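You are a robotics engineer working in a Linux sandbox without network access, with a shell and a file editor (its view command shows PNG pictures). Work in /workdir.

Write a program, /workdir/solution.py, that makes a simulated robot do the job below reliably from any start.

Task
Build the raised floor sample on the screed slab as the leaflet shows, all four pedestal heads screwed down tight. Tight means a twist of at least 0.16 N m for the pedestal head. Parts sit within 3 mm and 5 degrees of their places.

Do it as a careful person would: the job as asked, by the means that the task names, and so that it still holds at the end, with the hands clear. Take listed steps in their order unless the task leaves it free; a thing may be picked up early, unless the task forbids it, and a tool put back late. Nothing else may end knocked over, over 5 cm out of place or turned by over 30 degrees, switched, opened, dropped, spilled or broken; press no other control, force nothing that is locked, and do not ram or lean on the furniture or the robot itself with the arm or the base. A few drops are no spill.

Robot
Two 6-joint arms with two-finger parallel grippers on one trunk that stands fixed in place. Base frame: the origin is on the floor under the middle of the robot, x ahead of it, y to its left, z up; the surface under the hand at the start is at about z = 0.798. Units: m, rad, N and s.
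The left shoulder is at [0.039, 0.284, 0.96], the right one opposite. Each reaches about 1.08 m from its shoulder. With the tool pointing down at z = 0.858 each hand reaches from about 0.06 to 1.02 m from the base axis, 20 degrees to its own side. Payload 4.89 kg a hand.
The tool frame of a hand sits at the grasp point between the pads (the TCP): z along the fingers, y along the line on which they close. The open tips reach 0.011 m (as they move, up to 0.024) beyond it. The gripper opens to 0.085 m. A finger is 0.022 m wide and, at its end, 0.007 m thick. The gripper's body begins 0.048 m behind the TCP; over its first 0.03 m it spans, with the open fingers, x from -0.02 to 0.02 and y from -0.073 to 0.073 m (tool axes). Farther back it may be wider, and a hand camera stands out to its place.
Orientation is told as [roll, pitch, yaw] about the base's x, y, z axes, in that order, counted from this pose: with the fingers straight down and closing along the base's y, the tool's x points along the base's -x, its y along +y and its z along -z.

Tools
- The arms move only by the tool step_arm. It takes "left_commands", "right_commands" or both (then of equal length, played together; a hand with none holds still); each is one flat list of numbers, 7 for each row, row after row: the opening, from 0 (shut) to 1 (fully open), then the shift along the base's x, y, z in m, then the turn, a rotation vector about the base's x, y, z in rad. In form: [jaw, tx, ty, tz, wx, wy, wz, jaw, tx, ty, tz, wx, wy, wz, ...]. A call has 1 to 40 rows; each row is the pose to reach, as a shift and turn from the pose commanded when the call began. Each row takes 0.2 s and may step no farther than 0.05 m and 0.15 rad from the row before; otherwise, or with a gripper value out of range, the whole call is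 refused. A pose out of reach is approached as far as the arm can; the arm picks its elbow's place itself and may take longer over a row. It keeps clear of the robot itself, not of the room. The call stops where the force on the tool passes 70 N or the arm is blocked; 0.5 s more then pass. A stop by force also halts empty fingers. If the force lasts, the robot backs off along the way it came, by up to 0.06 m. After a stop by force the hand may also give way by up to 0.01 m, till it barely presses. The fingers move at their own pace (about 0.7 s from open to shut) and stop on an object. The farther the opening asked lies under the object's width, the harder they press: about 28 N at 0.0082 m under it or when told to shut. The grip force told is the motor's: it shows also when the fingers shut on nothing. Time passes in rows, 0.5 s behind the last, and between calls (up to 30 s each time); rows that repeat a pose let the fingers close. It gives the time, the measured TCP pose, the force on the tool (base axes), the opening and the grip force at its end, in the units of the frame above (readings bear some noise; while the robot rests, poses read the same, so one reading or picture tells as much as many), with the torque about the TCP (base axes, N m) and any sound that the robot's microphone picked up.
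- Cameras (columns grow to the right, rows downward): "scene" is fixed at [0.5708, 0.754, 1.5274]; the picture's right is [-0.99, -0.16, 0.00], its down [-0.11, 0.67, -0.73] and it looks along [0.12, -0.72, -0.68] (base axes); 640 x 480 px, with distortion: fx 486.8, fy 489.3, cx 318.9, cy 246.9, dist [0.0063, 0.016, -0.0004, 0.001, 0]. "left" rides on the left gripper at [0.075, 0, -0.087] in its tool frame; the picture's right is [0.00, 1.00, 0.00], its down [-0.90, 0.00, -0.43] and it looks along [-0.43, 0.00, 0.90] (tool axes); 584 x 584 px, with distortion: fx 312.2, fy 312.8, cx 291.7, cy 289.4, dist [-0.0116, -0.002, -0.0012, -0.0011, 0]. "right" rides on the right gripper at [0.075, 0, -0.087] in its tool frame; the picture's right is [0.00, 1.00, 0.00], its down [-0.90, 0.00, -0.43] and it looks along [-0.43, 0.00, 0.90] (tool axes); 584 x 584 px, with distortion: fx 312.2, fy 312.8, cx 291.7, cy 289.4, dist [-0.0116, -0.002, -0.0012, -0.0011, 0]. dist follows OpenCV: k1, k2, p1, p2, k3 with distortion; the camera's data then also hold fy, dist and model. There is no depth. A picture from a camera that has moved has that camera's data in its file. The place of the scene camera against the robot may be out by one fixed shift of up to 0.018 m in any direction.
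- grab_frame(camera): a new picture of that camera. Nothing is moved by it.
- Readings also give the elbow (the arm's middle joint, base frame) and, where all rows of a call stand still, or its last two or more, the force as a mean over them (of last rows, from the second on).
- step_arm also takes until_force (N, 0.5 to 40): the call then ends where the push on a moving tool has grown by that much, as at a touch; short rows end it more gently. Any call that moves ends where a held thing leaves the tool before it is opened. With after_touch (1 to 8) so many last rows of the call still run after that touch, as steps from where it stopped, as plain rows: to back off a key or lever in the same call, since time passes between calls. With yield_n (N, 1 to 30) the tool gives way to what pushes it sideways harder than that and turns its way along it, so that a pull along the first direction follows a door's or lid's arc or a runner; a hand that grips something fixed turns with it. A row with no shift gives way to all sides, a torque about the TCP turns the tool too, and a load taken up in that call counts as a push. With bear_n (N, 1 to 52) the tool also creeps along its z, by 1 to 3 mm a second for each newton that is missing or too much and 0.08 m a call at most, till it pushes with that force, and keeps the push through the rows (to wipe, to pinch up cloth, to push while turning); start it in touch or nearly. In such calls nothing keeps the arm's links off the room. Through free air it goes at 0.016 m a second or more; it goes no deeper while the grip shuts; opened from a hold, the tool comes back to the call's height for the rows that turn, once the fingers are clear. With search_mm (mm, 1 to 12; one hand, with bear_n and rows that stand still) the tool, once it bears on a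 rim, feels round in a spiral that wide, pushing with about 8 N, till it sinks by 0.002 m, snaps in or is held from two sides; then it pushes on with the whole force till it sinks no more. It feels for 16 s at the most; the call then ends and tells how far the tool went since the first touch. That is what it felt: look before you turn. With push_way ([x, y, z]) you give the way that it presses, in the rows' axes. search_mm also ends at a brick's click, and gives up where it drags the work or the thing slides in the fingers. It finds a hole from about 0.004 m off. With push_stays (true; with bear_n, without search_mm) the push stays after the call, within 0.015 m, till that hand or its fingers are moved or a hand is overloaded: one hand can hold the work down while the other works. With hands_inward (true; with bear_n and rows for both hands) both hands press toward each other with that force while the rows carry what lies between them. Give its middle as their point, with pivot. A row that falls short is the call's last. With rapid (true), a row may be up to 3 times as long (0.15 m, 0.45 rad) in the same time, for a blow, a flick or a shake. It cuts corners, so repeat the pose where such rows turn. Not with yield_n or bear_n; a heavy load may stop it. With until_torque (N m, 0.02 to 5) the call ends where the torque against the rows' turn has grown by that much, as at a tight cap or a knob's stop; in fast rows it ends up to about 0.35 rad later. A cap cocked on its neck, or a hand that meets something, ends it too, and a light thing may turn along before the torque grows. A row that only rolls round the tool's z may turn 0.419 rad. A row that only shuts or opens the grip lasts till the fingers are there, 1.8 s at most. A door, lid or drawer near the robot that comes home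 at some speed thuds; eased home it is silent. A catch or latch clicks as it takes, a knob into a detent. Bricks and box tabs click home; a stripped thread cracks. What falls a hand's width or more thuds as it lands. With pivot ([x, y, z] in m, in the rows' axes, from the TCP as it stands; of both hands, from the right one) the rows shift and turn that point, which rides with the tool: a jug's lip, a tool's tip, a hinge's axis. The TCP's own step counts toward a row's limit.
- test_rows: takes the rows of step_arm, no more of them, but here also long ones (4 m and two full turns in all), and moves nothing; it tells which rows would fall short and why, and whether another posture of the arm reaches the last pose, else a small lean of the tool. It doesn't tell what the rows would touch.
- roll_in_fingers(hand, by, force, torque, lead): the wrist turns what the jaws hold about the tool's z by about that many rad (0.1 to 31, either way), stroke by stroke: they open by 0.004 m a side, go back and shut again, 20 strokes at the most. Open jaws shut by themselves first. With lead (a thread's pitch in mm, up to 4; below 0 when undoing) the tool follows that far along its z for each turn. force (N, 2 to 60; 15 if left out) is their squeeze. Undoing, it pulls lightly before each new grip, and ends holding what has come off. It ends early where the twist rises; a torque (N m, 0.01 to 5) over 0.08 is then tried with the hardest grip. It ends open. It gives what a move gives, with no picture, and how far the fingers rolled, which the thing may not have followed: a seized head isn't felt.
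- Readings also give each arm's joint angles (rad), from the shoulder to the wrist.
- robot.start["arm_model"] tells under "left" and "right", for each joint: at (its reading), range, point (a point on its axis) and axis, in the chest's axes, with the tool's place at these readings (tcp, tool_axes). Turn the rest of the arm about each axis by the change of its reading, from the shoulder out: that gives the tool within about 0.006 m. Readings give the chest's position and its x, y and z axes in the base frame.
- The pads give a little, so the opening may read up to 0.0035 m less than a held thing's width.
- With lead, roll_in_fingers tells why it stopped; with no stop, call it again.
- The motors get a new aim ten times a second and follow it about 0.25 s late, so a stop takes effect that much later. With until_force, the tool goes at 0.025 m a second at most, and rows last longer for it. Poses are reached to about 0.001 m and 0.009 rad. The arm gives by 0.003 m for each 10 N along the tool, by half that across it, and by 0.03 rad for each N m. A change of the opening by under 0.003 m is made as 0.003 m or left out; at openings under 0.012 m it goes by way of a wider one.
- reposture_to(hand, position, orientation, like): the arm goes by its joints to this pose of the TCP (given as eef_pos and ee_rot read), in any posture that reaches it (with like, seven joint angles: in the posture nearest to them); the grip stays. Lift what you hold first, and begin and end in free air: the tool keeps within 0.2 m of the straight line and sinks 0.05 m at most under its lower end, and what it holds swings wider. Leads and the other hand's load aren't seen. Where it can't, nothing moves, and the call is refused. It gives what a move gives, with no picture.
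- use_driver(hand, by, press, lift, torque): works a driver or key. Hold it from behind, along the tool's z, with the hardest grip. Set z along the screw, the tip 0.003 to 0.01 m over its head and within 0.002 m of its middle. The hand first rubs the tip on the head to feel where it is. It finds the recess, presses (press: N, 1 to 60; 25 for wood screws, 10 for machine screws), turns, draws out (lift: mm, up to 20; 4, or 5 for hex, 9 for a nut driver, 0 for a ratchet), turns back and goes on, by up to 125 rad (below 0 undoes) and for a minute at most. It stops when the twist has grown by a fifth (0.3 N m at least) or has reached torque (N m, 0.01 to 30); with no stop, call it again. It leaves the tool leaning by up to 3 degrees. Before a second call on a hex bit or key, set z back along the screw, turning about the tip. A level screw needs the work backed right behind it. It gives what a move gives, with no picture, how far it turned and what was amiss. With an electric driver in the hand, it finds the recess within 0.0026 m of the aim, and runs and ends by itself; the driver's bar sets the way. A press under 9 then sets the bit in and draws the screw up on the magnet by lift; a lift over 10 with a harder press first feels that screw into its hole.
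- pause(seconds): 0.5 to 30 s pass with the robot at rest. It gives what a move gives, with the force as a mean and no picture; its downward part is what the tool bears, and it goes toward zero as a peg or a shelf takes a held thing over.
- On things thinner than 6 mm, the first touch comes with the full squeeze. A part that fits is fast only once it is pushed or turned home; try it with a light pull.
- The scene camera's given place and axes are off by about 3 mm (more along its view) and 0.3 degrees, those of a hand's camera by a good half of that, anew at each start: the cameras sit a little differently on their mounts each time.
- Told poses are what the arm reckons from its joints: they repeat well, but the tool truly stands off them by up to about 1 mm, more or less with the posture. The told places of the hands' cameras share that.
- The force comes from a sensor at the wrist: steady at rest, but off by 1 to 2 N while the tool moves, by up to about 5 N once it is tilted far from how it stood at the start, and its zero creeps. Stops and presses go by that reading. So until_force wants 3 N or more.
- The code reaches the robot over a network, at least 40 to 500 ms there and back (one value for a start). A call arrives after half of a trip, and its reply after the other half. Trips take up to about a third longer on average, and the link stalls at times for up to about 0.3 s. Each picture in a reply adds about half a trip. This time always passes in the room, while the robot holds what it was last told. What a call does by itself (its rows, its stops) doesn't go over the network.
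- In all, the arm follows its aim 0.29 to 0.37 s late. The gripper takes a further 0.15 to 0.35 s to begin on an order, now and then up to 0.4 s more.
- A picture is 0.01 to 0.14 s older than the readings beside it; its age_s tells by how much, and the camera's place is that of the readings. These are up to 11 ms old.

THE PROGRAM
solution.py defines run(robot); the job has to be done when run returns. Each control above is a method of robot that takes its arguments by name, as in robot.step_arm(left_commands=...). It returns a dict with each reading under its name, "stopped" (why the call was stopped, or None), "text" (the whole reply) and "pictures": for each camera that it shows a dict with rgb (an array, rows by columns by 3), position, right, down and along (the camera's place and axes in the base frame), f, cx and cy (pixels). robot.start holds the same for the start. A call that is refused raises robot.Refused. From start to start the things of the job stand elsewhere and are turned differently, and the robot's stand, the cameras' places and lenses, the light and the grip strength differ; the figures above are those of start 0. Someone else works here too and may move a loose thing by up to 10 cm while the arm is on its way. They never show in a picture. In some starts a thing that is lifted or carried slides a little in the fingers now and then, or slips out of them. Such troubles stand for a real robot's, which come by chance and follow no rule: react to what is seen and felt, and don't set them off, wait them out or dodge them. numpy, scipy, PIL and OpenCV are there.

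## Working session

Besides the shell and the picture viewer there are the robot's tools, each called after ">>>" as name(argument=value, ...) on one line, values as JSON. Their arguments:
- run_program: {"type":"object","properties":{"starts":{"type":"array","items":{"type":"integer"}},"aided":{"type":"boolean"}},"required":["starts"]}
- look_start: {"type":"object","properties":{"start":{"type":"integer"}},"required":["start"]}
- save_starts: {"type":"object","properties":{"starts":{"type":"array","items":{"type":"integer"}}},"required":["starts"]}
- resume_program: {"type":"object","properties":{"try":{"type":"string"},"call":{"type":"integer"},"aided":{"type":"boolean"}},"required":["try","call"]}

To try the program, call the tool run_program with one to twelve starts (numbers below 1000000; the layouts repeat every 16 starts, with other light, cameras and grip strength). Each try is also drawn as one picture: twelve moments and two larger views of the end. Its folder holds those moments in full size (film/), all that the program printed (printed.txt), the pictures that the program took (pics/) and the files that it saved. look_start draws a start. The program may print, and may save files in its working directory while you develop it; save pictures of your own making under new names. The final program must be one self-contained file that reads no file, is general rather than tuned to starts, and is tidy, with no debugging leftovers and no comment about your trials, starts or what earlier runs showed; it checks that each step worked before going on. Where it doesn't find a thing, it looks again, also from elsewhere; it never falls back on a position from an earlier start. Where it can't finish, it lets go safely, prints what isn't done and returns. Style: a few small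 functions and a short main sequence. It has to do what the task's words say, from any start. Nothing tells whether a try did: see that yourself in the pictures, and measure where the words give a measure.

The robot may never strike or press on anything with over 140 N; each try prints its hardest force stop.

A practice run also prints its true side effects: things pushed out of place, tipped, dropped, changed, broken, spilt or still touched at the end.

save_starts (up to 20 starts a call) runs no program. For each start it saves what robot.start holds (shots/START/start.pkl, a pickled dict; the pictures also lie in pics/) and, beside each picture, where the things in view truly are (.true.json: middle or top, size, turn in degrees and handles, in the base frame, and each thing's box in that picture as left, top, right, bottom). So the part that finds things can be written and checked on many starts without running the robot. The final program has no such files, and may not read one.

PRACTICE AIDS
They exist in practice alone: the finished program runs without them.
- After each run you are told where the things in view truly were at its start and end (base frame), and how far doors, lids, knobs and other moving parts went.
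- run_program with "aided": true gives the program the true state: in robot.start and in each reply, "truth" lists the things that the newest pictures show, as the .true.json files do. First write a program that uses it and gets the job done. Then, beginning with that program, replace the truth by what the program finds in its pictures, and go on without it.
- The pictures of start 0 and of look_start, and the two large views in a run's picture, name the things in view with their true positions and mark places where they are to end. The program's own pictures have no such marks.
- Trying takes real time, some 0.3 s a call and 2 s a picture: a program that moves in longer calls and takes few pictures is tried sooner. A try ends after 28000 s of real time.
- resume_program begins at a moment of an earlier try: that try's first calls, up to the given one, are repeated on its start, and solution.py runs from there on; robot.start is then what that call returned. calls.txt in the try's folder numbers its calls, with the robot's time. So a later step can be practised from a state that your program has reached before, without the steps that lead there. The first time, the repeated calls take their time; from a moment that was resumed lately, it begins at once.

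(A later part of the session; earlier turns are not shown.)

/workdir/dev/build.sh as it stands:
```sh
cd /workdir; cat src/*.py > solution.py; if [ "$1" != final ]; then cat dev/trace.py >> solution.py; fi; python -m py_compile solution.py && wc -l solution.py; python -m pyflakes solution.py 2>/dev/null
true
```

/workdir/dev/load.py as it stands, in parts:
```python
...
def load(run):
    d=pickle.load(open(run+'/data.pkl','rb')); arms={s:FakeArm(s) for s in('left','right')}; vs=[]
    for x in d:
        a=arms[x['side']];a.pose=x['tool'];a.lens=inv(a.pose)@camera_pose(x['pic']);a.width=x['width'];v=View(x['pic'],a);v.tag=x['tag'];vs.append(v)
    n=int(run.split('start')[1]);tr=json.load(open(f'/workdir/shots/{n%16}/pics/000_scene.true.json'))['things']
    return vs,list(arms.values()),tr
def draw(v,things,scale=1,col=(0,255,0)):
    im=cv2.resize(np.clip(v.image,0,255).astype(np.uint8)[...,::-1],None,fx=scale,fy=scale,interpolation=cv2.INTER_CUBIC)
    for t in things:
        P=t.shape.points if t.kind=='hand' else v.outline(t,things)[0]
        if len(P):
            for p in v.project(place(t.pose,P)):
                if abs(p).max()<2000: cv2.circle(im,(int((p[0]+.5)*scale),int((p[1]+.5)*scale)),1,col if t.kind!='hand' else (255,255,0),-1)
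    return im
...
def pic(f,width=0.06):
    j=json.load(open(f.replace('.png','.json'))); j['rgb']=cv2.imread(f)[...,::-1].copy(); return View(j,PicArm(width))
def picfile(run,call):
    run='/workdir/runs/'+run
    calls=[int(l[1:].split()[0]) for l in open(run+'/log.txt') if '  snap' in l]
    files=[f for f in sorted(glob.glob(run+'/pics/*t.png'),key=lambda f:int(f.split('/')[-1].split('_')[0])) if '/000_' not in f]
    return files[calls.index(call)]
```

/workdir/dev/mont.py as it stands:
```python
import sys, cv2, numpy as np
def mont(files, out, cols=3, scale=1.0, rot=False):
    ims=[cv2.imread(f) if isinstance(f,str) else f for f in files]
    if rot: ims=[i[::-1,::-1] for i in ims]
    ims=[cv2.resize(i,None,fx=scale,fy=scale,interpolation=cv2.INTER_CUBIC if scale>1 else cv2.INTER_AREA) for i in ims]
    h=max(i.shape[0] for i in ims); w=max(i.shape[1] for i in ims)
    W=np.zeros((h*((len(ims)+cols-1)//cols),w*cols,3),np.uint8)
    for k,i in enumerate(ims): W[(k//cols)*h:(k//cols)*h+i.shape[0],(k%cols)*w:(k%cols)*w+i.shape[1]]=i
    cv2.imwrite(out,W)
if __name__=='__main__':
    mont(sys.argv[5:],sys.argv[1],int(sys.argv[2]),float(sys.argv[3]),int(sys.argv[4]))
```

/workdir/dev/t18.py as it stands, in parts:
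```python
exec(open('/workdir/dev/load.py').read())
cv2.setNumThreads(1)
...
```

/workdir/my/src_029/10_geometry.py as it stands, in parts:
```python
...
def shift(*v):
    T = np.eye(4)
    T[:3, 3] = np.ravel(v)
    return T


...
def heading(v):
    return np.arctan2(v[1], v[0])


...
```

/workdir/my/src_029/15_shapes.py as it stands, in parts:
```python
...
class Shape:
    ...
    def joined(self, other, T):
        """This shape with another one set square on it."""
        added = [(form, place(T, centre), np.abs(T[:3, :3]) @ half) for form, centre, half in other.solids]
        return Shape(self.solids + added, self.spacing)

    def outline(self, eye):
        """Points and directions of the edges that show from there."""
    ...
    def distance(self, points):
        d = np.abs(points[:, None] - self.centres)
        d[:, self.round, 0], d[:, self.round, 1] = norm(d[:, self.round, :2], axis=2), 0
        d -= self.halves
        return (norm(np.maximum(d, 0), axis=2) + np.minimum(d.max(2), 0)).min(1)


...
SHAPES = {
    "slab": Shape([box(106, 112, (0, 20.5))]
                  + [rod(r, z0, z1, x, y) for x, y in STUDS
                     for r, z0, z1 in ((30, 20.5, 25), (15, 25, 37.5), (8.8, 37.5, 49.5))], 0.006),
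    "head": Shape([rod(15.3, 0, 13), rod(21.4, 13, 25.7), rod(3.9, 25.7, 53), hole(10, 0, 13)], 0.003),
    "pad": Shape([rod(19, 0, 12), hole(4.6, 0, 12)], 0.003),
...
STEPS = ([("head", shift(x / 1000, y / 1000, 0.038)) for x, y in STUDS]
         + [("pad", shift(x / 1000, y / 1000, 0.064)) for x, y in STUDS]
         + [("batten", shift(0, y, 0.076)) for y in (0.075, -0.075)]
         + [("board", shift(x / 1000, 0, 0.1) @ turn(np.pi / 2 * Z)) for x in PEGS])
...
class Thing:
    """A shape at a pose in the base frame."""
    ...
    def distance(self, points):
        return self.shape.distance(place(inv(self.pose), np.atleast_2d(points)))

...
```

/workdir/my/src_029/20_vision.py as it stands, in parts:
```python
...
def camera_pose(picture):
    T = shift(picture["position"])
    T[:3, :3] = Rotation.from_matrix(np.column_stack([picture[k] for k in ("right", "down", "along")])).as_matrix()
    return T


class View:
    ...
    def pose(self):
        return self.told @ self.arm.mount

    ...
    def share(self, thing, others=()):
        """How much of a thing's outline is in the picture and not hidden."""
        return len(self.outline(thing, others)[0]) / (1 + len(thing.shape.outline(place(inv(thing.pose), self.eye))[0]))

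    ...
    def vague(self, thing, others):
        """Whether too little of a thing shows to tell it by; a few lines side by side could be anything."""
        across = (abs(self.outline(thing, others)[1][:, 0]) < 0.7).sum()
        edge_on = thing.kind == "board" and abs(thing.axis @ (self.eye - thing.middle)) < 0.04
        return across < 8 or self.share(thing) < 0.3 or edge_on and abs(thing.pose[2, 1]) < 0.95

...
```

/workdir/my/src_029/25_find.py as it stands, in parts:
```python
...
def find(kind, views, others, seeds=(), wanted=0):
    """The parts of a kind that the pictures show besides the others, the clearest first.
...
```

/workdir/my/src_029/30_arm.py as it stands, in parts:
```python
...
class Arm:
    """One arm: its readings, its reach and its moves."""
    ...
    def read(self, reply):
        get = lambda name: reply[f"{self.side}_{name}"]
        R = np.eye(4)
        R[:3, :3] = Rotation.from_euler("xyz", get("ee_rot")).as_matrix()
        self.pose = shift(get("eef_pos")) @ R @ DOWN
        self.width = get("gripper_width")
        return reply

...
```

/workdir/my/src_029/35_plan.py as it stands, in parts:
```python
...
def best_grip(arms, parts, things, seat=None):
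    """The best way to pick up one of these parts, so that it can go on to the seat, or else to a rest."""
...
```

View /workdir/my/m1.png

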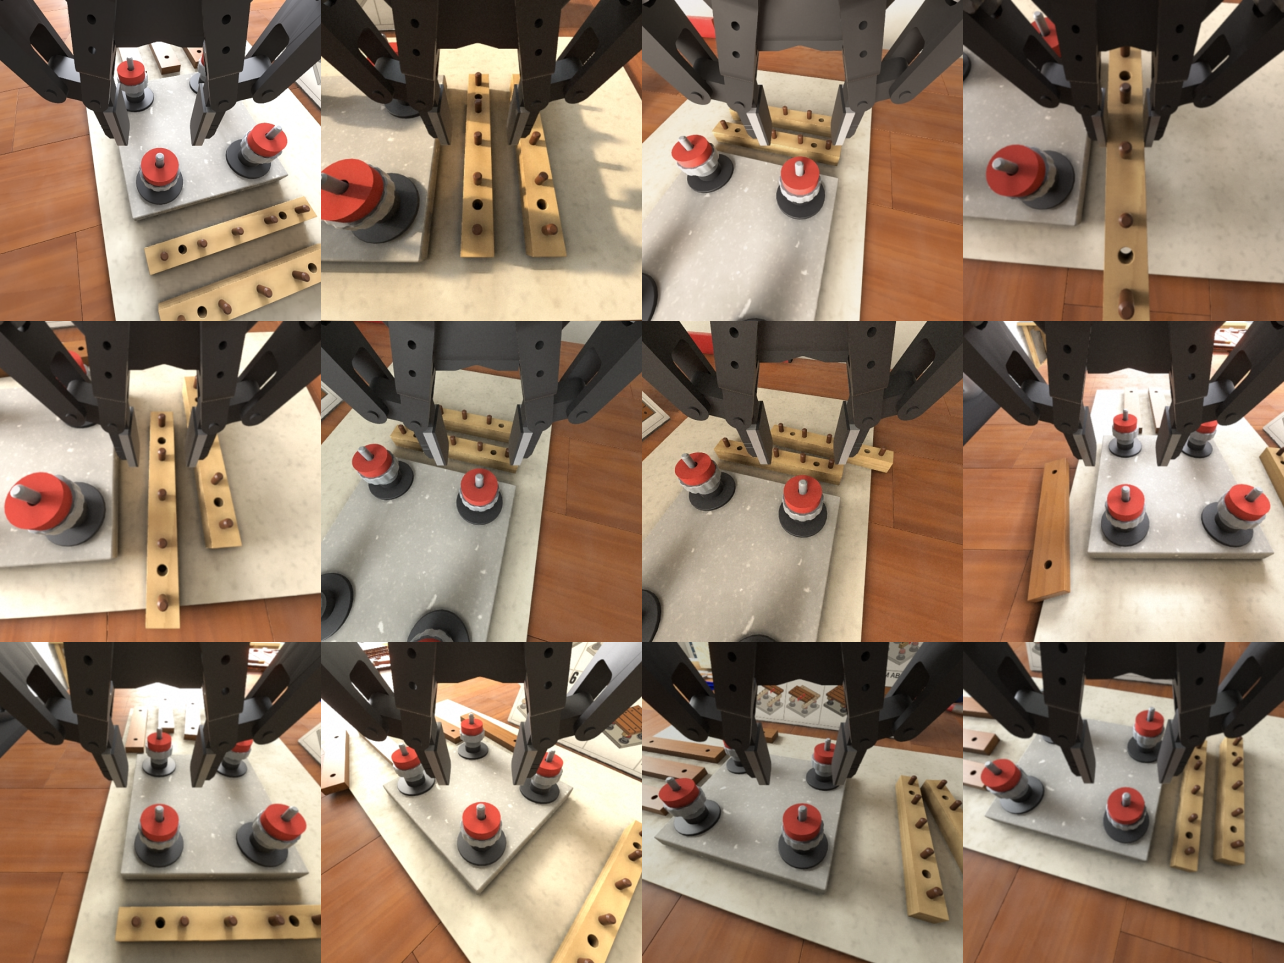

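>>> run_program(starts=[137,138,139,140,141,142])

```text
start 137: the program ran to its end; ended at 1152 s after 401 calls; force stops 0; side effects: none; picture: runs/032_start137/film.png
truly, at the start (base frame, m): rubber pad middle [0.603, -0.279, 0.813], turned 108.0 degrees; rubber pad middle [0.679, -0.299, 0.804], turned 46.0 degrees; rubber pad middle [0.636, -0.206, 0.813], turned -138.0 degrees; rubber pad middle [0.921, -0.218, 0.813], turned -130.0 degrees; pegged batten middle [0.702, -0.056, 0.826], turned -90.0 degrees; pegged batten middle [0.702, -0.112, 0.826], turned -90.0 degrees; drilled floorboard middle [0.539, 0.172, 0.812], turned 83.0 degrees; drilled floorboard middle [0.656, 0.352, 0.814], turned -90.0 degrees; drilled floorboard middle [0.725, 0.352, 0.814], turned -90.0 degrees; drilled floorboard middle [0.794, 0.352, 0.814], turned -90.0 degrees; drilled floorboard middle [0.863, 0.352, 0.814], turned -91.0 degrees; pedestal head middle [0.739, -0.183, 0.829], turned -110.0 degrees; pedestal head middle [0.837, -0.175, 0.829], turned 43.0 degrees; pedestal head middle [0.901, -0.097, 0.829], turned 21.0 degrees; pedestal head middle [0.872, 0.052, 0.829], turned -51.0 degrees; screed slab middle [0.702, 0.1, 0.832], turned -90.0 degrees
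truly, at the end (base frame, m): rubber pad middle [0.639, 0.025, 0.877], turned 56.0 degrees; rubber pad middle [0.764, 0.175, 0.877], turned -138.0 degrees; rubber pad middle [0.638, 0.174, 0.877], turned -133.0 degrees; pegged batten middle [0.702, 0.175, 0.903], turned -90.0 degrees; pegged batten middle [0.702, 0.025, 0.903], turned -90.0 degrees; drilled floorboard middle [0.618, 0.1, 0.915], turned 90.0 degrees; drilled floorboard middle [0.703, 0.1, 0.915], turned -90.0 degrees; drilled floorboard middle [0.661, 0.1, 0.915], turned -90.0 degrees; drilled floorboard middle [0.744, 0.101, 0.915], turned -90.0 degrees; drilled floorboard middle [0.786, 0.101, 0.915], turned -89.0 degrees; pedestal head middle [0.765, 0.175, 0.872], turned -98.0 degrees; pedestal head middle [0.639, 0.175, 0.872], turned 95.0 degrees; pedestal head middle [0.639, 0.025, 0.872], turned -94.0 degrees; screed slab middle [0.702, 0.1, 0.832], turned -90.0 degrees
Snag: the batten has slipped out
Snag: the board has slipped out
The floor sample is built.

start 138: the program ran to its end; ended at 1214 s after 368 calls; force stops 0; side effects: none; picture: runs/032_start138/film.png
truly, at the start (base frame, m): rubber pad middle [0.596, -0.36, 0.813], turned 178.0 degrees; rubber pad middle [0.847, -0.224, 0.813], turned 84.0 degrees; rubber pad middle [0.78, -0.291, 0.813], turned -2.0 degrees; rubber pad middle [0.883, -0.388, 0.811], turned 157.0 degrees; pegged batten middle [0.695, -0.193, 0.826], turned -119.0 degrees; pegged batten middle [0.907, 0.0, 0.826], turned 179.0 degrees; drilled floorboard middle [0.542, 0.244, 0.811], turned 89.0 degrees; drilled floorboard middle [0.616, 0.261, 0.814], turned -98.0 degrees; drilled floorboard middle [0.736, 0.236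, 0.814], turned 90.0 degrees; drilled floorboard middle [0.794, 0.252, 0.814], turned -90.0 degrees; drilled floorboard middle [0.863, 0.252, 0.814], turned -91.0 degrees; pedestal head middle [0.552, -0.121, 0.829], turned 73.0 degrees; pedestal head middle [0.423, -0.211, 0.816], turned -15.0 degrees; pedestal head middle [0.915, -0.274, 0.829], turned 108.0 degrees; pedestal head middle [0.861, -0.156, 0.829], turned -78.0 degrees; screed slab middle [0.702, 0.0, 0.832], turned -90.0 degrees
truly, at the end (base frame, m): rubber pad middle [0.638, 0.076, 0.877], turned -175.0 degrees; rubber pad middle [0.765, -0.075, 0.877], turned 0.0 degrees; rubber pad middle [0.638, -0.074, 0.877], turned 171.0 degrees; pegged batten middle [0.701, 0.076, 0.903], turned -90.0 degrees; pegged batten middle [0.702, -0.074, 0.903], turned 90.0 degrees; drilled floorboard middle [0.744, 0.002, 0.915], turned 90.0 degrees; drilled floorboard middle [0.786, 0.002, 0.915], turned -90.0 degrees; drilled floorboard middle [0.66, 0.001, 0.915], turned 90.0 degrees; drilled floorboard middle [0.618, 0.001, 0.915], turned -90.0 degrees; drilled floorboard middle [0.701, 0.001, 0.915], turned -90.0 degrees; pedestal head middle [0.638, -0.075, 0.872], turned 109.0 degrees; pedestal head middle [0.764, -0.075, 0.872], turned 103.0 degrees; pedestal head middle [0.638, 0.075, 0.872], turned -63.0 degrees; screed slab middle [0.701, 0.0, 0.832], turned -90.0 degrees; cream work board middle [0.742, 0.0, 0.802], turned -90.0 degrees
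The floor sample is built.

start 139: the program ran to its end; ended at 1143 s after 399 calls; force stops 0; side effects: none; picture: runs/032_start139/film.png
truly, at the start (base frame, m): rubber pad middle [0.792, -0.284, 0.813], turned 77.0 degrees; rubber pad middle [0.929, -0.322, 0.813], turned -109.0 degrees; rubber pad middle [0.922, -0.017, 0.813], turned -14.0 degrees; rubber pad middle [0.861, -0.3, 0.813], turned -116.0 degrees; pegged batten middle [0.752, -0.106, 0.826], turned -90.0 degrees; pegged batten middle [0.801, -0.165, 0.826], turned 84.0 degrees; drilled floorboard middle [0.607, 0.193, 0.814], turned -94.0 degrees; drilled floorboard middle [0.706, 0.302, 0.814], turned -90.0 degrees; drilled floorboard middle [0.775, 0.302, 0.814], turned -90.0 degrees; drilled floorboard middle [0.844, 0.302, 0.814], turned -90.0 degrees; drilled floorboard middle [0.949, 0.208, 0.814], turned -84.0 degrees; pedestal head middle [0.599, 0.049, 0.829], turned -104.0 degrees; pedestal head middle [0.959, -0.255, 0.829], turned -138.0 degrees; pedestal head middle [0.596, -0.166, 0.82], turned -168.0 degrees; pedestal head middle [0.953, -0.093, 0.829], turned -146.0 degrees; screed slab middle [0.752, 0.05, 0.832], turned -90.0 degrees
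truly, at the end (base frame, m): rubber pad middle [0.689, 0.124, 0.877], turned 75.0 degrees; rubber pad middle [0.689, -0.025, 0.877], turned -110.0 degrees; rubber pad middle [0.814, 0.125, 0.877], turned -3.0 degrees; rubber pad middle [0.814, -0.025, 0.877], turned -114.0 degrees; pegged batten middle [0.753, -0.025, 0.903], turned -89.0 degrees; pegged batten middle [0.752, 0.125, 0.903], turned 91.0 degrees; drilled floorboard middle [0.836, 0.051, 0.915], turned -89.0 degrees; drilled floorboard middle [0.753, 0.05, 0.915], turned -89.0 degrees; drilled floorboard middle [0.711, 0.049, 0.915], turned -89.0 degrees; drilled floorboard middle [0.794, 0.05, 0.915], turned -89.0 degrees; drilled floorboard middle [0.669, 0.049, 0.915], turned -90.0 degrees; pedestal head middle [0.815, -0.025, 0.872], turned -12.0 degrees; pedestal head middle [0.689, 0.125, 0.872], turned -79.0 degrees; pedestal head middle [0.689, -0.025, 0.872], turned -103.0 degrees; pedestal head middle [0.815, 0.125, 0.872], turned -117.0 degrees; screed slab middle [0.752, 0.05, 0.832], turned -90.0 degrees
Snag: the board has slipped out
The floor sample is built.

start 140: the program ran to its end; ended at 1511 s after 473 calls; force stops 0; side effects: none; picture: runs/032_start140/film.png
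truly, at the start (base frame, m): rubber pad middle [0.517, -0.243, 0.813], turned 0.0 degrees; rubber pad middle [0.835, -0.065, 0.813], turned 165.0 degrees; rubber pad middle [0.871, -0.289, 0.81], turned -114.0 degrees; rubber pad middle [0.774, -0.199, 0.813], turned 145.0 degrees; pegged batten middle [0.652, -0.056, 0.826], turned -90.0 degrees; pegged batten middle [0.652, -0.112, 0.826], turned -90.0 degrees; drilled floorboard middle [0.503, 0.396, 0.814], turned -112.0 degrees; drilled floorboard middle [0.606, 0.352, 0.814], turned -90.0 degrees; drilled floorboard middle [0.675, 0.352, 0.814], turned -90.0 degrees; drilled floorboard middle [0.744, 0.352, 0.814], turned -90.0 degrees; drilled floorboard middle [0.813, 0.352, 0.814], turned -91.0 degrees; pedestal head middle [0.515, -0.18, 0.829], turned 77.0 degrees; pedestal head middle [0.815, 0.064, 0.829], turned 96.0 degrees; pedestal head middle [0.702, -0.176, 0.834], turned -90.0 degrees; pedestal head middle [0.844, -0.141, 0.829], turned -70.0 degrees; screed slab middle [0.652, 0.1, 0.832], turned -90.0 degrees
truly, at the end (base frame, m): rubber pad middle [0.716, 0.176, 0.877], turned 0.0 degrees; rubber pad middle [0.589, 0.176, 0.877], turned 162.0 degrees; rubber pad middle [0.588, 0.027, 0.877], turned -95.0 degrees; rubber pad middle [0.714, 0.026, 0.877], turned 143.0 degrees; pegged batten middle [0.653, 0.176, 0.903], turned -90.0 degrees; pegged batten middle [0.652, 0.026, 0.903], turned -90.0 degrees; drilled floorboard middle [0.736, 0.101, 0.915], turned -90.0 degrees; drilled floorboard middle [0.652, 0.101, 0.915], turned -90.0 degrees; drilled floorboard middle [0.846, 0.331, 0.814], turned -90.0 degrees; drilled floorboard middle [0.889, 0.354, 0.812], turned -90.0 degrees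; drilled floorboard middle [0.694, 0.101, 0.915], turned -90.0 degrees; pedestal head middle [0.589, 0.176, 0.872], turned 125.0 degrees; pedestal head middle [0.588, 0.026, 0.872], turned 148.0 degrees; pedestal head middle [0.714, 0.025, 0.872], turned -82.0 degrees; pedestal head middle [0.715, 0.175, 0.872], turned -53.0 degrees; screed slab middle [0.652, 0.101, 0.832], turned -90.0 degrees
Snag: the fingers met something over the board
Snag: the fingers met something over the board
Snag: the fingers met something over the board
Snag: the fingers missed the board
Snag: the fingers missed the board
Snag: the fingers missed the board
Snag: the fingers missed the board
Snag: the fingers missed the board
Snag: the fingers missed the board
Snag: the fingers missed the board
Snag: the fingers missed the board
Stopped: the board won't go on. Not fitted: {'board': 2}

start 141: the program ran to its end; ended at 1196 s after 394 calls; force stops 0; side effects: none; picture: runs/032_start141/film.png
truly, at the start (base frame, m): rubber pad middle [0.65, -0.328, 0.812], turned -20.0 degrees; rubber pad middle [0.831, -0.309, 0.813], turned -23.0 degrees; rubber pad middle [0.637, -0.117, 0.809], turned 135.0 degrees; rubber pad middle [0.778, -0.228, 0.813], turned -116.0 degrees; pegged batten middle [0.802, -0.106, 0.826], turned -90.0 degrees; pegged batten middle [0.802, -0.162, 0.826], turned -90.0 degrees; drilled floorboard middle [0.662, 0.327, 0.814], turned -72.0 degrees; drilled floorboard middle [0.756, 0.302, 0.814], turned -90.0 degrees; drilled floorboard middle [0.825, 0.302, 0.814], turned -90.0 degrees; drilled floorboard middle [0.894, 0.302, 0.814], turned -90.0 degrees; drilled floorboard middle [0.963, 0.302, 0.814], turned -91.0 degrees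; pedestal head middle [0.663, -0.218, 0.829], turned -27.0 degrees; pedestal head middle [0.981, -0.131, 0.829], turned 15.0 degrees; pedestal head middle [0.948, -0.35, 0.82], turned -175.0 degrees; pedestal head middle [0.932, -0.263, 0.829], turned 100.0 degrees
truly, at the end (base frame, m): rubber pad middle [0.863, 0.125, 0.877], turned 133.0 degrees; rubber pad middle [0.737, 0.125, 0.877], turned -120.0 degrees; pegged batten middle [0.801, 0.125, 0.903], turned -90.0 degrees; pegged batten middle [0.801, -0.025, 0.903], turned -90.0 degrees; drilled floorboard middle [0.885, 0.049, 0.915], turned -90.0 degrees; drilled floorboard middle [0.843, 0.05, 0.915], turned -90.0 degrees; drilled floorboard middle [0.759, 0.05, 0.915], turned -90.0 degrees; drilled floorboard middle [0.718, 0.05, 0.915], turned -90.0 degrees; drilled floorboard middle [0.801, 0.05, 0.915], turned -90.0 degrees; pedestal head middle [0.864, 0.125, 0.872], turned -30.0 degrees; pedestal head middle [0.737, -0.025, 0.872], turned -115.0 degrees; pedestal head middle [0.738, 0.125, 0.872], turned 103.0 degrees
Snag: the board has slipped out
The floor sample is built.

start 142: the program ran to its end; ended at 1149 s after 368 calls; force stops 0; side effects: none; picture: runs/032_start142/film.png
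truly, at the start (base frame, m): rubber pad middle [0.542, -0.186, 0.81], turned -33.0 degrees; rubber pad middle [0.737, -0.374, 0.813], turned 94.0 degrees; rubber pad middle [0.85, -0.386, 0.811], turned -19.0 degrees; rubber pad middle [0.864, -0.157, 0.813], turned -107.0 degrees; pegged batten middle [0.702, -0.156, 0.826], turned -90.0 degrees; pegged batten middle [0.702, -0.212, 0.826], turned -90.0 degrees; drilled floorboard middle [0.548, 0.26, 0.814], turned -73.0 degrees; drilled floorboard middle [0.656, 0.252, 0.814], turned -90.0 degrees; drilled floorboard middle [0.725, 0.252, 0.814], turned -90.0 degrees; drilled floorboard middle [0.794, 0.252, 0.814], turned -90.0 degrees; drilled floorboard middle [0.863, 0.252, 0.814], turned -91.0 degrees; pedestal head middle [0.486, -0.043, 0.823], turned 173.0 degrees; pedestal head middle [0.744, -0.295, 0.829], turned 47.0 degrees; pedestal head middle [0.599, -0.354, 0.829], turned -144.0 degrees; pedestal head middle [0.855, -0.093, 0.829], turned 87.0 degrees; screed slab middle [0.702, 0.0, 0.832], turned -90.0 degrees
truly, at the end (base frame, m): rubber pad middle [0.639, 0.075, 0.877], turned -18.0 degrees; rubber pad middle [0.639, -0.075, 0.877], turned -31.0 degrees; rubber pad middle [0.765, -0.075, 0.877], turned -105.0 degrees; pegged batten middle [0.702, -0.075, 0.903], turned -90.0 degrees; pegged batten middle [0.702, 0.075, 0.903], turned -90.0 degrees; drilled floorboard middle [0.744, 0.0, 0.915], turned -90.0 degrees; drilled floorboard middle [0.785, 0.0, 0.915], turned -90.0 degrees; drilled floorboard middle [0.66, 0.0, 0.915], turned -90.0 degrees; drilled floorboard middle [0.702, 0.0, 0.915], turned -90.0 degrees; drilled floorboard middle [0.619, 0.0, 0.915], turned -90.0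 degrees; pedestal head middle [0.765, -0.075, 0.872], turned 157.0 degrees; pedestal head middle [0.639, 0.075, 0.872], turned 66.0 degrees; pedestal head middle [0.639, -0.075, 0.872], turned 104.0 degrees; screed slab middle [0.702, 0.0, 0.832], turned -90.0 degrees; cream work board middle [0.742, 0.0, 0.802], turned -90.0 degrees
The floor sample is built.
```

```bash
cd /workdir; python - <<'E'
exec(open('/workdir/dev/load.py').read())
run='/workdir/runs/032_start140'
fs=[f for f in sorted(glob.glob(run+'/pics/*t.png'),key=lambda f:int(f.split('/')[-1].split('_')[0])) if '/000_' not in f]
calls=[l.split() for l in open(run+'/calls.txt') if 'grab' in l]
for i,(f,c) in enumerate(zip(fs,calls)):
    if i>=len(fs)-72:
        j=json.load(open(f.replace('.png','.json'))); print(i,c[0],f.split('/')[-1][:-4],np.round(j['position'],2).tolist(),end='; ')
E
```

```text
89 264 304_left [0.58, 0.18, 1.02]; 90 267 307_left [0.58, 0.18, 1.0]; 91 270 310_left [0.58, 0.18, 1.06]; 92 272 312_left [0.58, -0.11, 0.98]; 93 277 317_left [0.58, -0.11, 0.98]; 94 279 319_left [0.58, 0.03, 1.02]; 95 282 322_left [0.58, 0.03, 1.0]; 96 285 326_left [0.58, 0.03, 1.06]; 97 287 328_left [0.48, 0.33, 0.98]; 98 292 333_left [0.48, 0.33, 0.98]; 99 294 335_left [0.74, 0.02, 1.04]; 100 296 337_left [0.74, 0.02, 1.02]; 101 299 340_left [0.74, 0.02, 1.08]; 102 301 342_left [0.68, 0.28, 0.98]; 103 305 346_left [0.68, 0.28, 0.99]; 104 307 349_left [0.57, 0.16, 1.08]; 105 309 351_left [0.66, 0.08, 1.13]; 106 311 353_left [0.81, 0.28, 0.98]; 107 316 358_left [0.81, 0.28, 0.98]; 108 318 360_left [0.69, 0.03, 1.05]; 109 321 363_left [0.69, 0.02, 1.03]; 110 324 366_left [0.69, 0.02, 1.09]; 111 326 368_left [0.61, 0.28, 0.98]; 112 331 373_left [0.61, 0.28, 0.98]; 113 333 375_left [0.65, 0.03, 1.05]; 114 336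 379_left [0.65, 0.02, 1.03]; 115 339 382_left [0.65, 0.02, 1.09]; 116 341 384_left [0.74, 0.28, 0.98]; 117 345 388_left [0.74, 0.28, 0.99]; 118 347 390_left [0.5, 0.17, 1.08]; 119 349 392_left [0.58, 0.08, 1.12]; 120 351 394_left [0.74, 0.43, 0.98]; 121 355 398_left [0.74, 0.43, 0.99]; 122 357 400_left [0.5, 0.17, 1.08]; 123 359 402_left [0.58, 0.08, 1.12]; 124 361 404_left [0.68, 0.43, 0.98]; 125 363 407_left [0.66, 0.41, 0.98]; 126 369 413_left [0.66, 0.4, 0.98]; 127 371 415_left [0.49, 0.17, 1.08]; 128 373 417_left [0.58, 0.08, 1.12]; 129 375 419_left [0.66, 0.33, 1.11]; 130 377 421_left [0.68, 0.41, 0.98]; 131 384 428_left [0.68, 0.4, 0.99]; 132 386 430_left [0.49, 0.17, 1.08]; 133 388 433_left [0.58, 0.08, 1.13]; 134 390 435_left [0.67, 0.34, 1.11]; 135 392 437_left [0.7, 0.4, 0.98]; 136 398 443_left [0.7, 0.41, 0.98]; 137 400 445_left [0.5, 0.17, 1.08]; 138 402 447_left [0.58, 0.08, 1.13]; 139 404 449_left [0.69, 0.34, 1.11]; 140 406 451_left [0.72, 0.4, 0.98]; 141 413 459_left [0.72, 0.41, 0.99]; 142 415 461_left [0.5, 0.17, 1.08]; 143 417 463_left [0.58, 0.08, 1.12]; 144 419 465_left [0.71, 0.34, 1.11]; 145 421 467_left [0.74, 0.4, 0.98]; 146 428 474_left [0.74, 0.41, 0.99]; 147 430 476_left [0.5, 0.17, 1.08]; 148 432 478_left [0.58, 0.08, 1.12]; 149 434 480_left [0.73, 0.34, 1.11]; 150 436 482_left [0.76, 0.4, 0.98]; 151 443 490_left [0.75, 0.4, 0.99]; 152 445 492_left [0.5, 0.17, 1.08]; 153 447 494_left [0.58, 0.08, 1.13]; 154 449 496_left [0.75, 0.34, 1.11]; 155 451 498_left [0.77, 0.41, 0.98]; 156 457 504_left [0.78, 0.41, 0.98]; 157 459 506_left [0.5, 0.17, 1.08]; 158 461 508_left [0.58, 0.08, 1.12]; 159 463 510_left [0.77, 0.34, 1.11]; 160 465 512_left [0.79, 0.41, 0.98]; 
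```

```bash
cd /workdir; python - <<'E'
exec(open('/workdir/dev/load.py').read())
P='/workdir/runs/032_start140/pics/%d_left.png'
mont([P%n for n in (384,388,394,398,404,407,413,419)],'/workdir/my/m1.png',4,0.65,True)
E
```

```text
(no output)
```

View /workdir/my/m1.png

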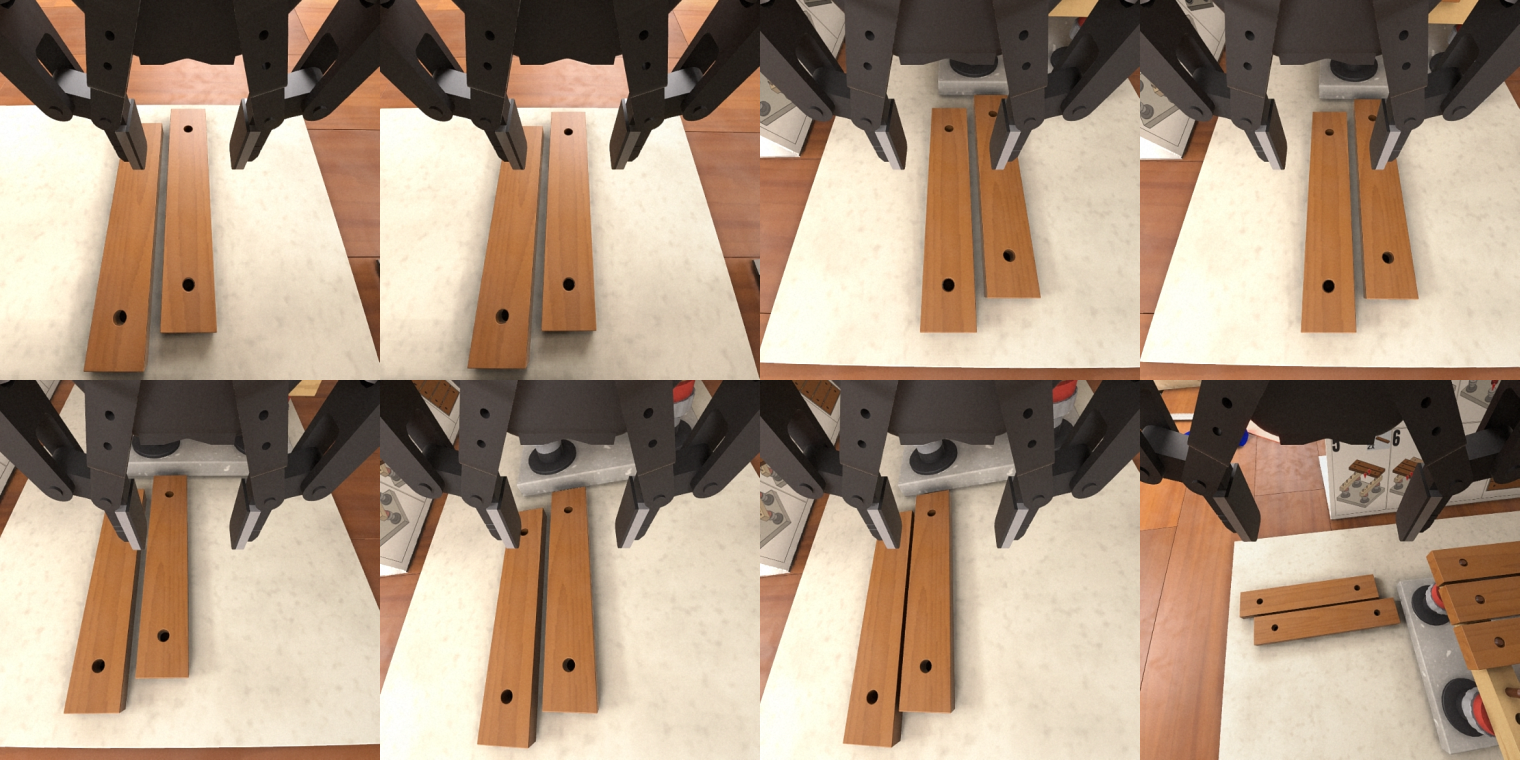

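```bash
cd /workdir; cat dev/rs.sh dev/resume.py; cat > dev/t23.py <<'E'
exec(open('/workdir/dev/load.py').read())
class R: start=pickle.load(open('/workdir/shots/12/start.pkl','rb'))
arms=[Arm(R,s) for s in ('left','right')]
work=Thing('slab',shift(.652,.1,.807))
for kind,seat in STEPS[:13]: work.shape=work.shape.joined(SHAPES[kind],seat)
mat=Thing('mat',work.pose@shift(.04,0,0)); things=[work,mat,Thing('ground',mat.pose),Thing('surrounds',mat.pose)]
for n in (384,404,421):
    v=pic(f'/workdir/runs/032_start140/pics/{n}_left.png',0.06)
    B=find('board',[v],things,wanted=2)
    print(n,[(np.round(b.middle,4).tolist(),round(np.degrees(heading(b.pose[:3,0])),1),round(b.merit,2)) for b in B],'gap',round(B[0].distance(B[1].skin).min(),4))
    c=best_grip(arms,B,things+B,work.pose@STEPS[13][1])
    print('  ',c.cost,c.part and (c.opening,np.round(c.hold[:3,3],4),'skew',round(c.hold[2,1],2)))
E
python dev/t23.py
```

```text
cd /workdir; bash dev/build.sh; cat dev/resume.py >> solution.py; echo "LAYOUT, SX, SY, DONE = $1" >> solution.py

# ======== development only: goes on from a step of an earlier try
def _resumed(robot):
    import pickle
    start = dict(robot.pause(seconds=0.5))
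    start['arm_model'] = pickle.load(open('/workdir/shots/%d/start.pkl' % LAYOUT, 'rb'))['arm_model']
    start['pictures'] = {s: robot.grab_frame(camera=s)['pictures'][s] for s in ('left', 'right')}
    robot.start = start
    site = Site(robot)
    site.work = Thing('slab', shift(SX, SY, .807))
    for k, seat in STEPS[:DONE]:
        site.work.shape = site.work.shape.joined(SHAPES[k], seat); site.left_over[k] -= 1
    mat = Thing('mat', shift(SX + .04, SY, .807)); site.fixed = [mat, Thing('ground', mat.pose), Thing('surrounds', mat.pose)]
    for a in site.arms:
        a.start = shift(.52, .22 * np.sign(a.base[1]), 1.12) @ DOWN
        if apart(a.pose, a.home) > .05: site.arm = a
    close = []
    for arm in site.arms[::-1]:
        arm.jaw = OPEN
        for yaw, lean in ((0, 0.6), (0, 0), (1.6, 0), (2.7, 0), (-1.6, 0.1)):
            site.go(arm, arm.viewpoint(site.work.middle + .03 * Z, .28, yaw, lean)); close.append(arm.snap())
    calibrate(site.work, close, site.arms)
    try:
        site.get_bearings()
        for kind, seat in STEPS[DONE:DONE + 1]:
            site.install(kind, seat)
        print('built')
    except Stuck as e: print(e)
    site.stand_back()
_run = _resumedTraceback (most recent call last):
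  File "/workdir/dev/t23.py", line 10, in <module>
    print(n,[(np.round(b.middle,4).tolist(),round(np.degrees(heading(b.pose[:3,0])),1),round(b.merit,2)) for b in B],'gap',round(B[0].distance(B[1].skin).min(),4))
                                                                                                                                               ~^^^
IndexError: list index out of range
```

```bash
cd /workdir; python - <<'E'
s=open('dev/t23.py').read()
s=s.replace("(384,404,421)","(342,353,368,384,394,404,407,419,421)").replace("round(B[0].distance(B[1].skin).min(),4))","len(B)>1 and round(B[0].distance(B[1].skin).min(),4))").replace("0.06)","0.055)").replace("wanted=2","wanted=4 if n<350 else 3 if n<380 else 2")
open('dev/t23.py','w').write(s)
E
python dev/t23.py
```

```text
342 [([0.6748, 0.3539, 0.8093], np.float64(-90.2), np.float64(0.89))] gap False
   1.6834912305623435 (np.float64(0.055), array([0.    , 0.    , 0.0303]), 'skew', np.float64(0.0))
353 [([0.8128, 0.354, 0.8099], np.float64(-90.5), np.float64(0.91)), ([0.6989, 0.3288, 0.8145], np.float64(90.4), np.float64(0.53))] gap 0.0733
   1.6829681069305176 (np.float64(0.055), array([0.    , 0.    , 0.0303]), 'skew', np.float64(0.0))
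368 [([0.6056, 0.3539, 0.8095], np.float64(-89.8), np.float64(0.91))] gap False
   1.6830672716914319 (np.float64(0.055), array([0.    , 0.    , 0.0303]), 'skew', np.float64(0.0))
384 [([0.7434, 0.3538, 0.8095], np.float64(-89.4), np.float64(0.94))] gap False
   1.6847606276882439 (np.float64(0.055), array([0.    , 0.    , 0.0303]), 'skew', np.float64(0.0))
394 [([0.7439, 0.4887, 0.8357], np.float64(-179.8), np.float64(0.98)), ([0.7459, 0.3501, 0.8091], np.float64(-89.4), np.float64(0.95)), ([0.6976, 0.3282, 0.8091], np.float64(-89.5), np.float64(0.87))] gap 0.0186
   1.9051707844623809 (np.float64(0.055), array([0.    , 0.    , 0.0303]), 'skew', np.float64(0.0))
404 [([0.6766, 0.4885, 0.8361], np.float64(-179.7), np.float64(0.99)), ([0.6981, 0.3281, 0.8093], np.float64(-89.8), np.float64(0.89))] gap 0.0394
   1.6851386428664759 (np.float64(0.055), array([0.    , 0.    , 0.0303]), 'skew', np.float64(0.0))
407 [([0.6975, 0.3321, 0.8145], np.float64(-89.4), np.float64(0.47))] gap False
   1.6857880506798897 (np.float64(0.055), array([0.    , 0.    , 0.0303]), 'skew', np.float64(0.0))
419 [([0.7183, 0.3313, 0.8098], np.float64(-89.2), np.float64(0.91)), ([0.7601, 0.3534, 0.8101], np.float64(-89.3), np.float64(0.86))] gap 0.0029
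   7.69405107091931 (np.float64(0.06151418151857556), array([ 0.0412, -0.0027,  0.0315]), 'skew', np.float64(0.22))
421 [([0.7596, 0.3506, 0.8101], np.float64(-89.2), np.float64(0.93)), ([0.7178, 0.3283, 0.8094], np.float64(-89.3), np.float64(0.92))] gap 0.003
   7.791520374235898 (np.float64(0.06151418151857556), array([0.0412, 0.0027, 0.0315]), 'skew', np.float64(-0.22))
```

```bash
cd /workdir; cat > dev/t24.py <<'E'
exec(open('/workdir/dev/t23.py').read().split('for n in')[0])
v=pic(f'/workdir/runs/032_start140/pics/394_left.png',0.055)
B=find('board',[v],things,wanted=2)
for b in B: print(b.middle,b.axis,b.merit,v.share(b),v.share(b,things),len(v.outline(b,things)[0]),v.vague(b,things),(abs(v.outline(b,things)[1][:,0])<.7).sum())
cv2.imwrite('/workdir/my/m1.png',draw(v,B[:1],1))
E
python dev/t24.py
```

```text
[0.74391436 0.48868901 0.83573581] [ 2.83057839e-04 -2.70259386e-01  9.62787507e-01] 0.984655671386182 0.5108695652173914 0.5108695652173914 94 False 8
[0.7458982  0.35006396 0.80913467] [-0.00318059  0.01527057  0.99987834] 0.9516904410400974 0.9924812030075187 0.9924812030075187 132 False 30
[0.69755025 0.3281511  0.80912805] [0.02124698 0.01192302 0.99970316] 0.8654629692154524 0.8432432432432433 0.5891891891891892 109 False 29
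```

View /workdir/my/m1.png

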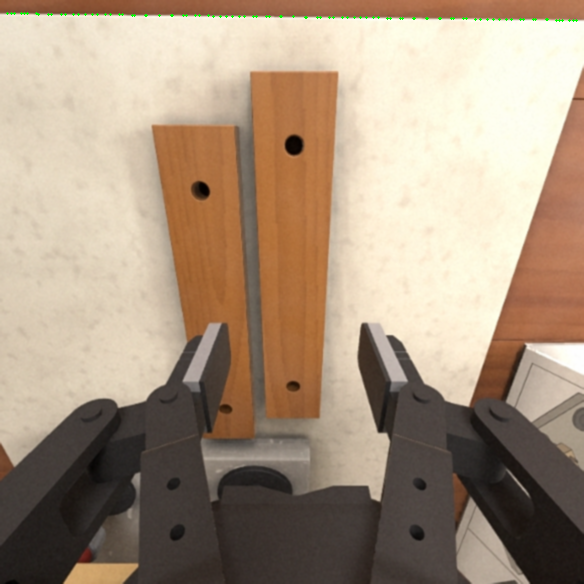

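```bash
cd /workdir; cat runs/01[3-9]*/log.txt runs/02[0-6]*/log.txt | grep -o "choose b[a-z]* .*hold \[[^]]*\]" | sed 's/choose \([a-z]*\) .*hold \[\([^,]*\), -\?\([^,]*\),.*/\1 y=\3/' | sort | uniq -c; grep -l "choose board.*hold \[[^,]*, -\?2\.7" runs/0*/log.txt | tr '\n' ' '; grep -h "choose board.*hold \[[^,]*, -\?2\.7" runs/0*/log.txt | cut -c1-150 | head -8; cat dev/trace.py | sed -n 40,75p | cut -c1-200
```

```text
    238 batten y=0.0
     10 batten y=1.0
      7 batten y=14.9
      7 batten y=16.9
      7 batten y=18.3
      3 batten y=26.1
    521 board y=0.0
     13 board y=1.0
      4 board y=1.8
      1 board y=2.7
      2 board y=32.1
      2 board y=32.7
     48 board y=33.0
runs/019_start97/log.txt [862 t2164] choose board right cost 9.3 at [1021.6, -156.4, 965.7] tilt 5 lean 19 slant 0.20 open 0.061 hold [-44.1, -2.7, 32.6]  (0.2s)
            if not getattr(e, 'said', 0): _say('SNAG in', name, e); e.said = 1
            raise
        m = after(out, *a)
        if m: _say(name, m, f'({_time.process_time() - t0:.1f}s)')
        return out
    if cls: setattr(cls, name, g)
    else: globals()[name] = g
_D = lambda T: f"lean {np.degrees(angle(T[:3, 2], -Z)):.0f} slant {T[2, 1]:.2f}"
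_wrap(Site, 'survey', lambda o, s, *a: f"slab {_r(s.work.pose[:3, 3])} {dict(Counter(p.kind for p in s.loose))}")
_wrap(Site, 'look', lambda o, s, *a: f"{dict(Counter(p.kind for p in s.loose))} lost {len(s.lost)} sharp {[p.kind + f' {p.merit:.2f}' for p in s.loose if p.sharp]}")
_wrap(Site, 'choose', lambda c, s, *a: f"{c.part.kind} {c.arm.side} cost {c.cost:.1f} at {_r(c.part.middle)} tilt {np.degrees(angle(c.part.axis, Z)):.0f} {_D(c.tool)} open {c.opening:.3f} hold {_r(c.h
_wrap(Site, 'grasp', lambda o, s, c: f"w {c.arm.width} off {_r((c.arm.pose - c.tool)[:3, 3])}")
_wrap(None, 'find_held', lambda m, p, v, o: f"{m:.2f} in tool {_r(place(inv(v.hand.pose), p.middle))} axis {np.round(v.hand.pose[:3, :3].T @ p.axis, 2)} w {v.arm.width}{_err(p)}")
_wrap(Site, 'measure_work', lambda o, s, v, ot: f"{s.work_seen} {support(s.work, v, s.loose + ot):.2f} {_r(s.work.pose[:3, 3])} yaw {np.degrees(heading(s.work.pose[:3, 0])):.2f}{_err(s.work)}")
_wrap(Site, 'misfit', lambda o, s, p, seat: f"{p.kind} {_r(o)}" if p is s.held else '')
_wrap(None, 'find_seated', lambda o, k, *a: f"{o.merit:.2f}{_err(o)}" if o else 'NOTHING')
_wrap(Site, 'inspect', lambda o, *a: f"height {o and round(o * 1000, 1)}")
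_wrap(Site, 'set_on', lambda o, s, *a: 'done' if o else 'NOT AS HELD')
_wrap(Site, 'set_aside', lambda o, s: 'done')
_wrap(Site, 'push_home', lambda o, s, *a: 'done')
_wrap(Site, 'tighten', lambda o, s, *a: 'done')
_wrap(Site, 'go', lambda o, s, a, g: f"{a.side} off {apart(a.pose, g) * 1000:.1f} spare {a.spare(g):.3f}" if apart(a.pose, g) > .003 else '')
def _next(s):
    n = len(STEPS) - s.left_over.total()
    if n == len(STEPS): return ''
    k, seat = STEPS[n]; m = []
    for h in (0, .005, .01):
        t = Thing(k, shift(h * Z) @ s.work.pose @ seat); tl = .001 if k in ('head', 'pad') else .05
        m.append(fit(t, [_G['view']], [s.work], trust=(.0002, .0002, .005, tl, tl, tl)))
    return f'empty next seat {k} {max(m):.2f}'
_wrap(Arm, 'snap', lambda o, a: _G.update(view=o))
_wrap(Site, 'install', lambda o, s, k, seat: f"======== {k} {dict(s.left_over)} {_next(s)}")
_run = run
def run(robot):
    try: _run(_Robot(robot))
    except Exception:
```

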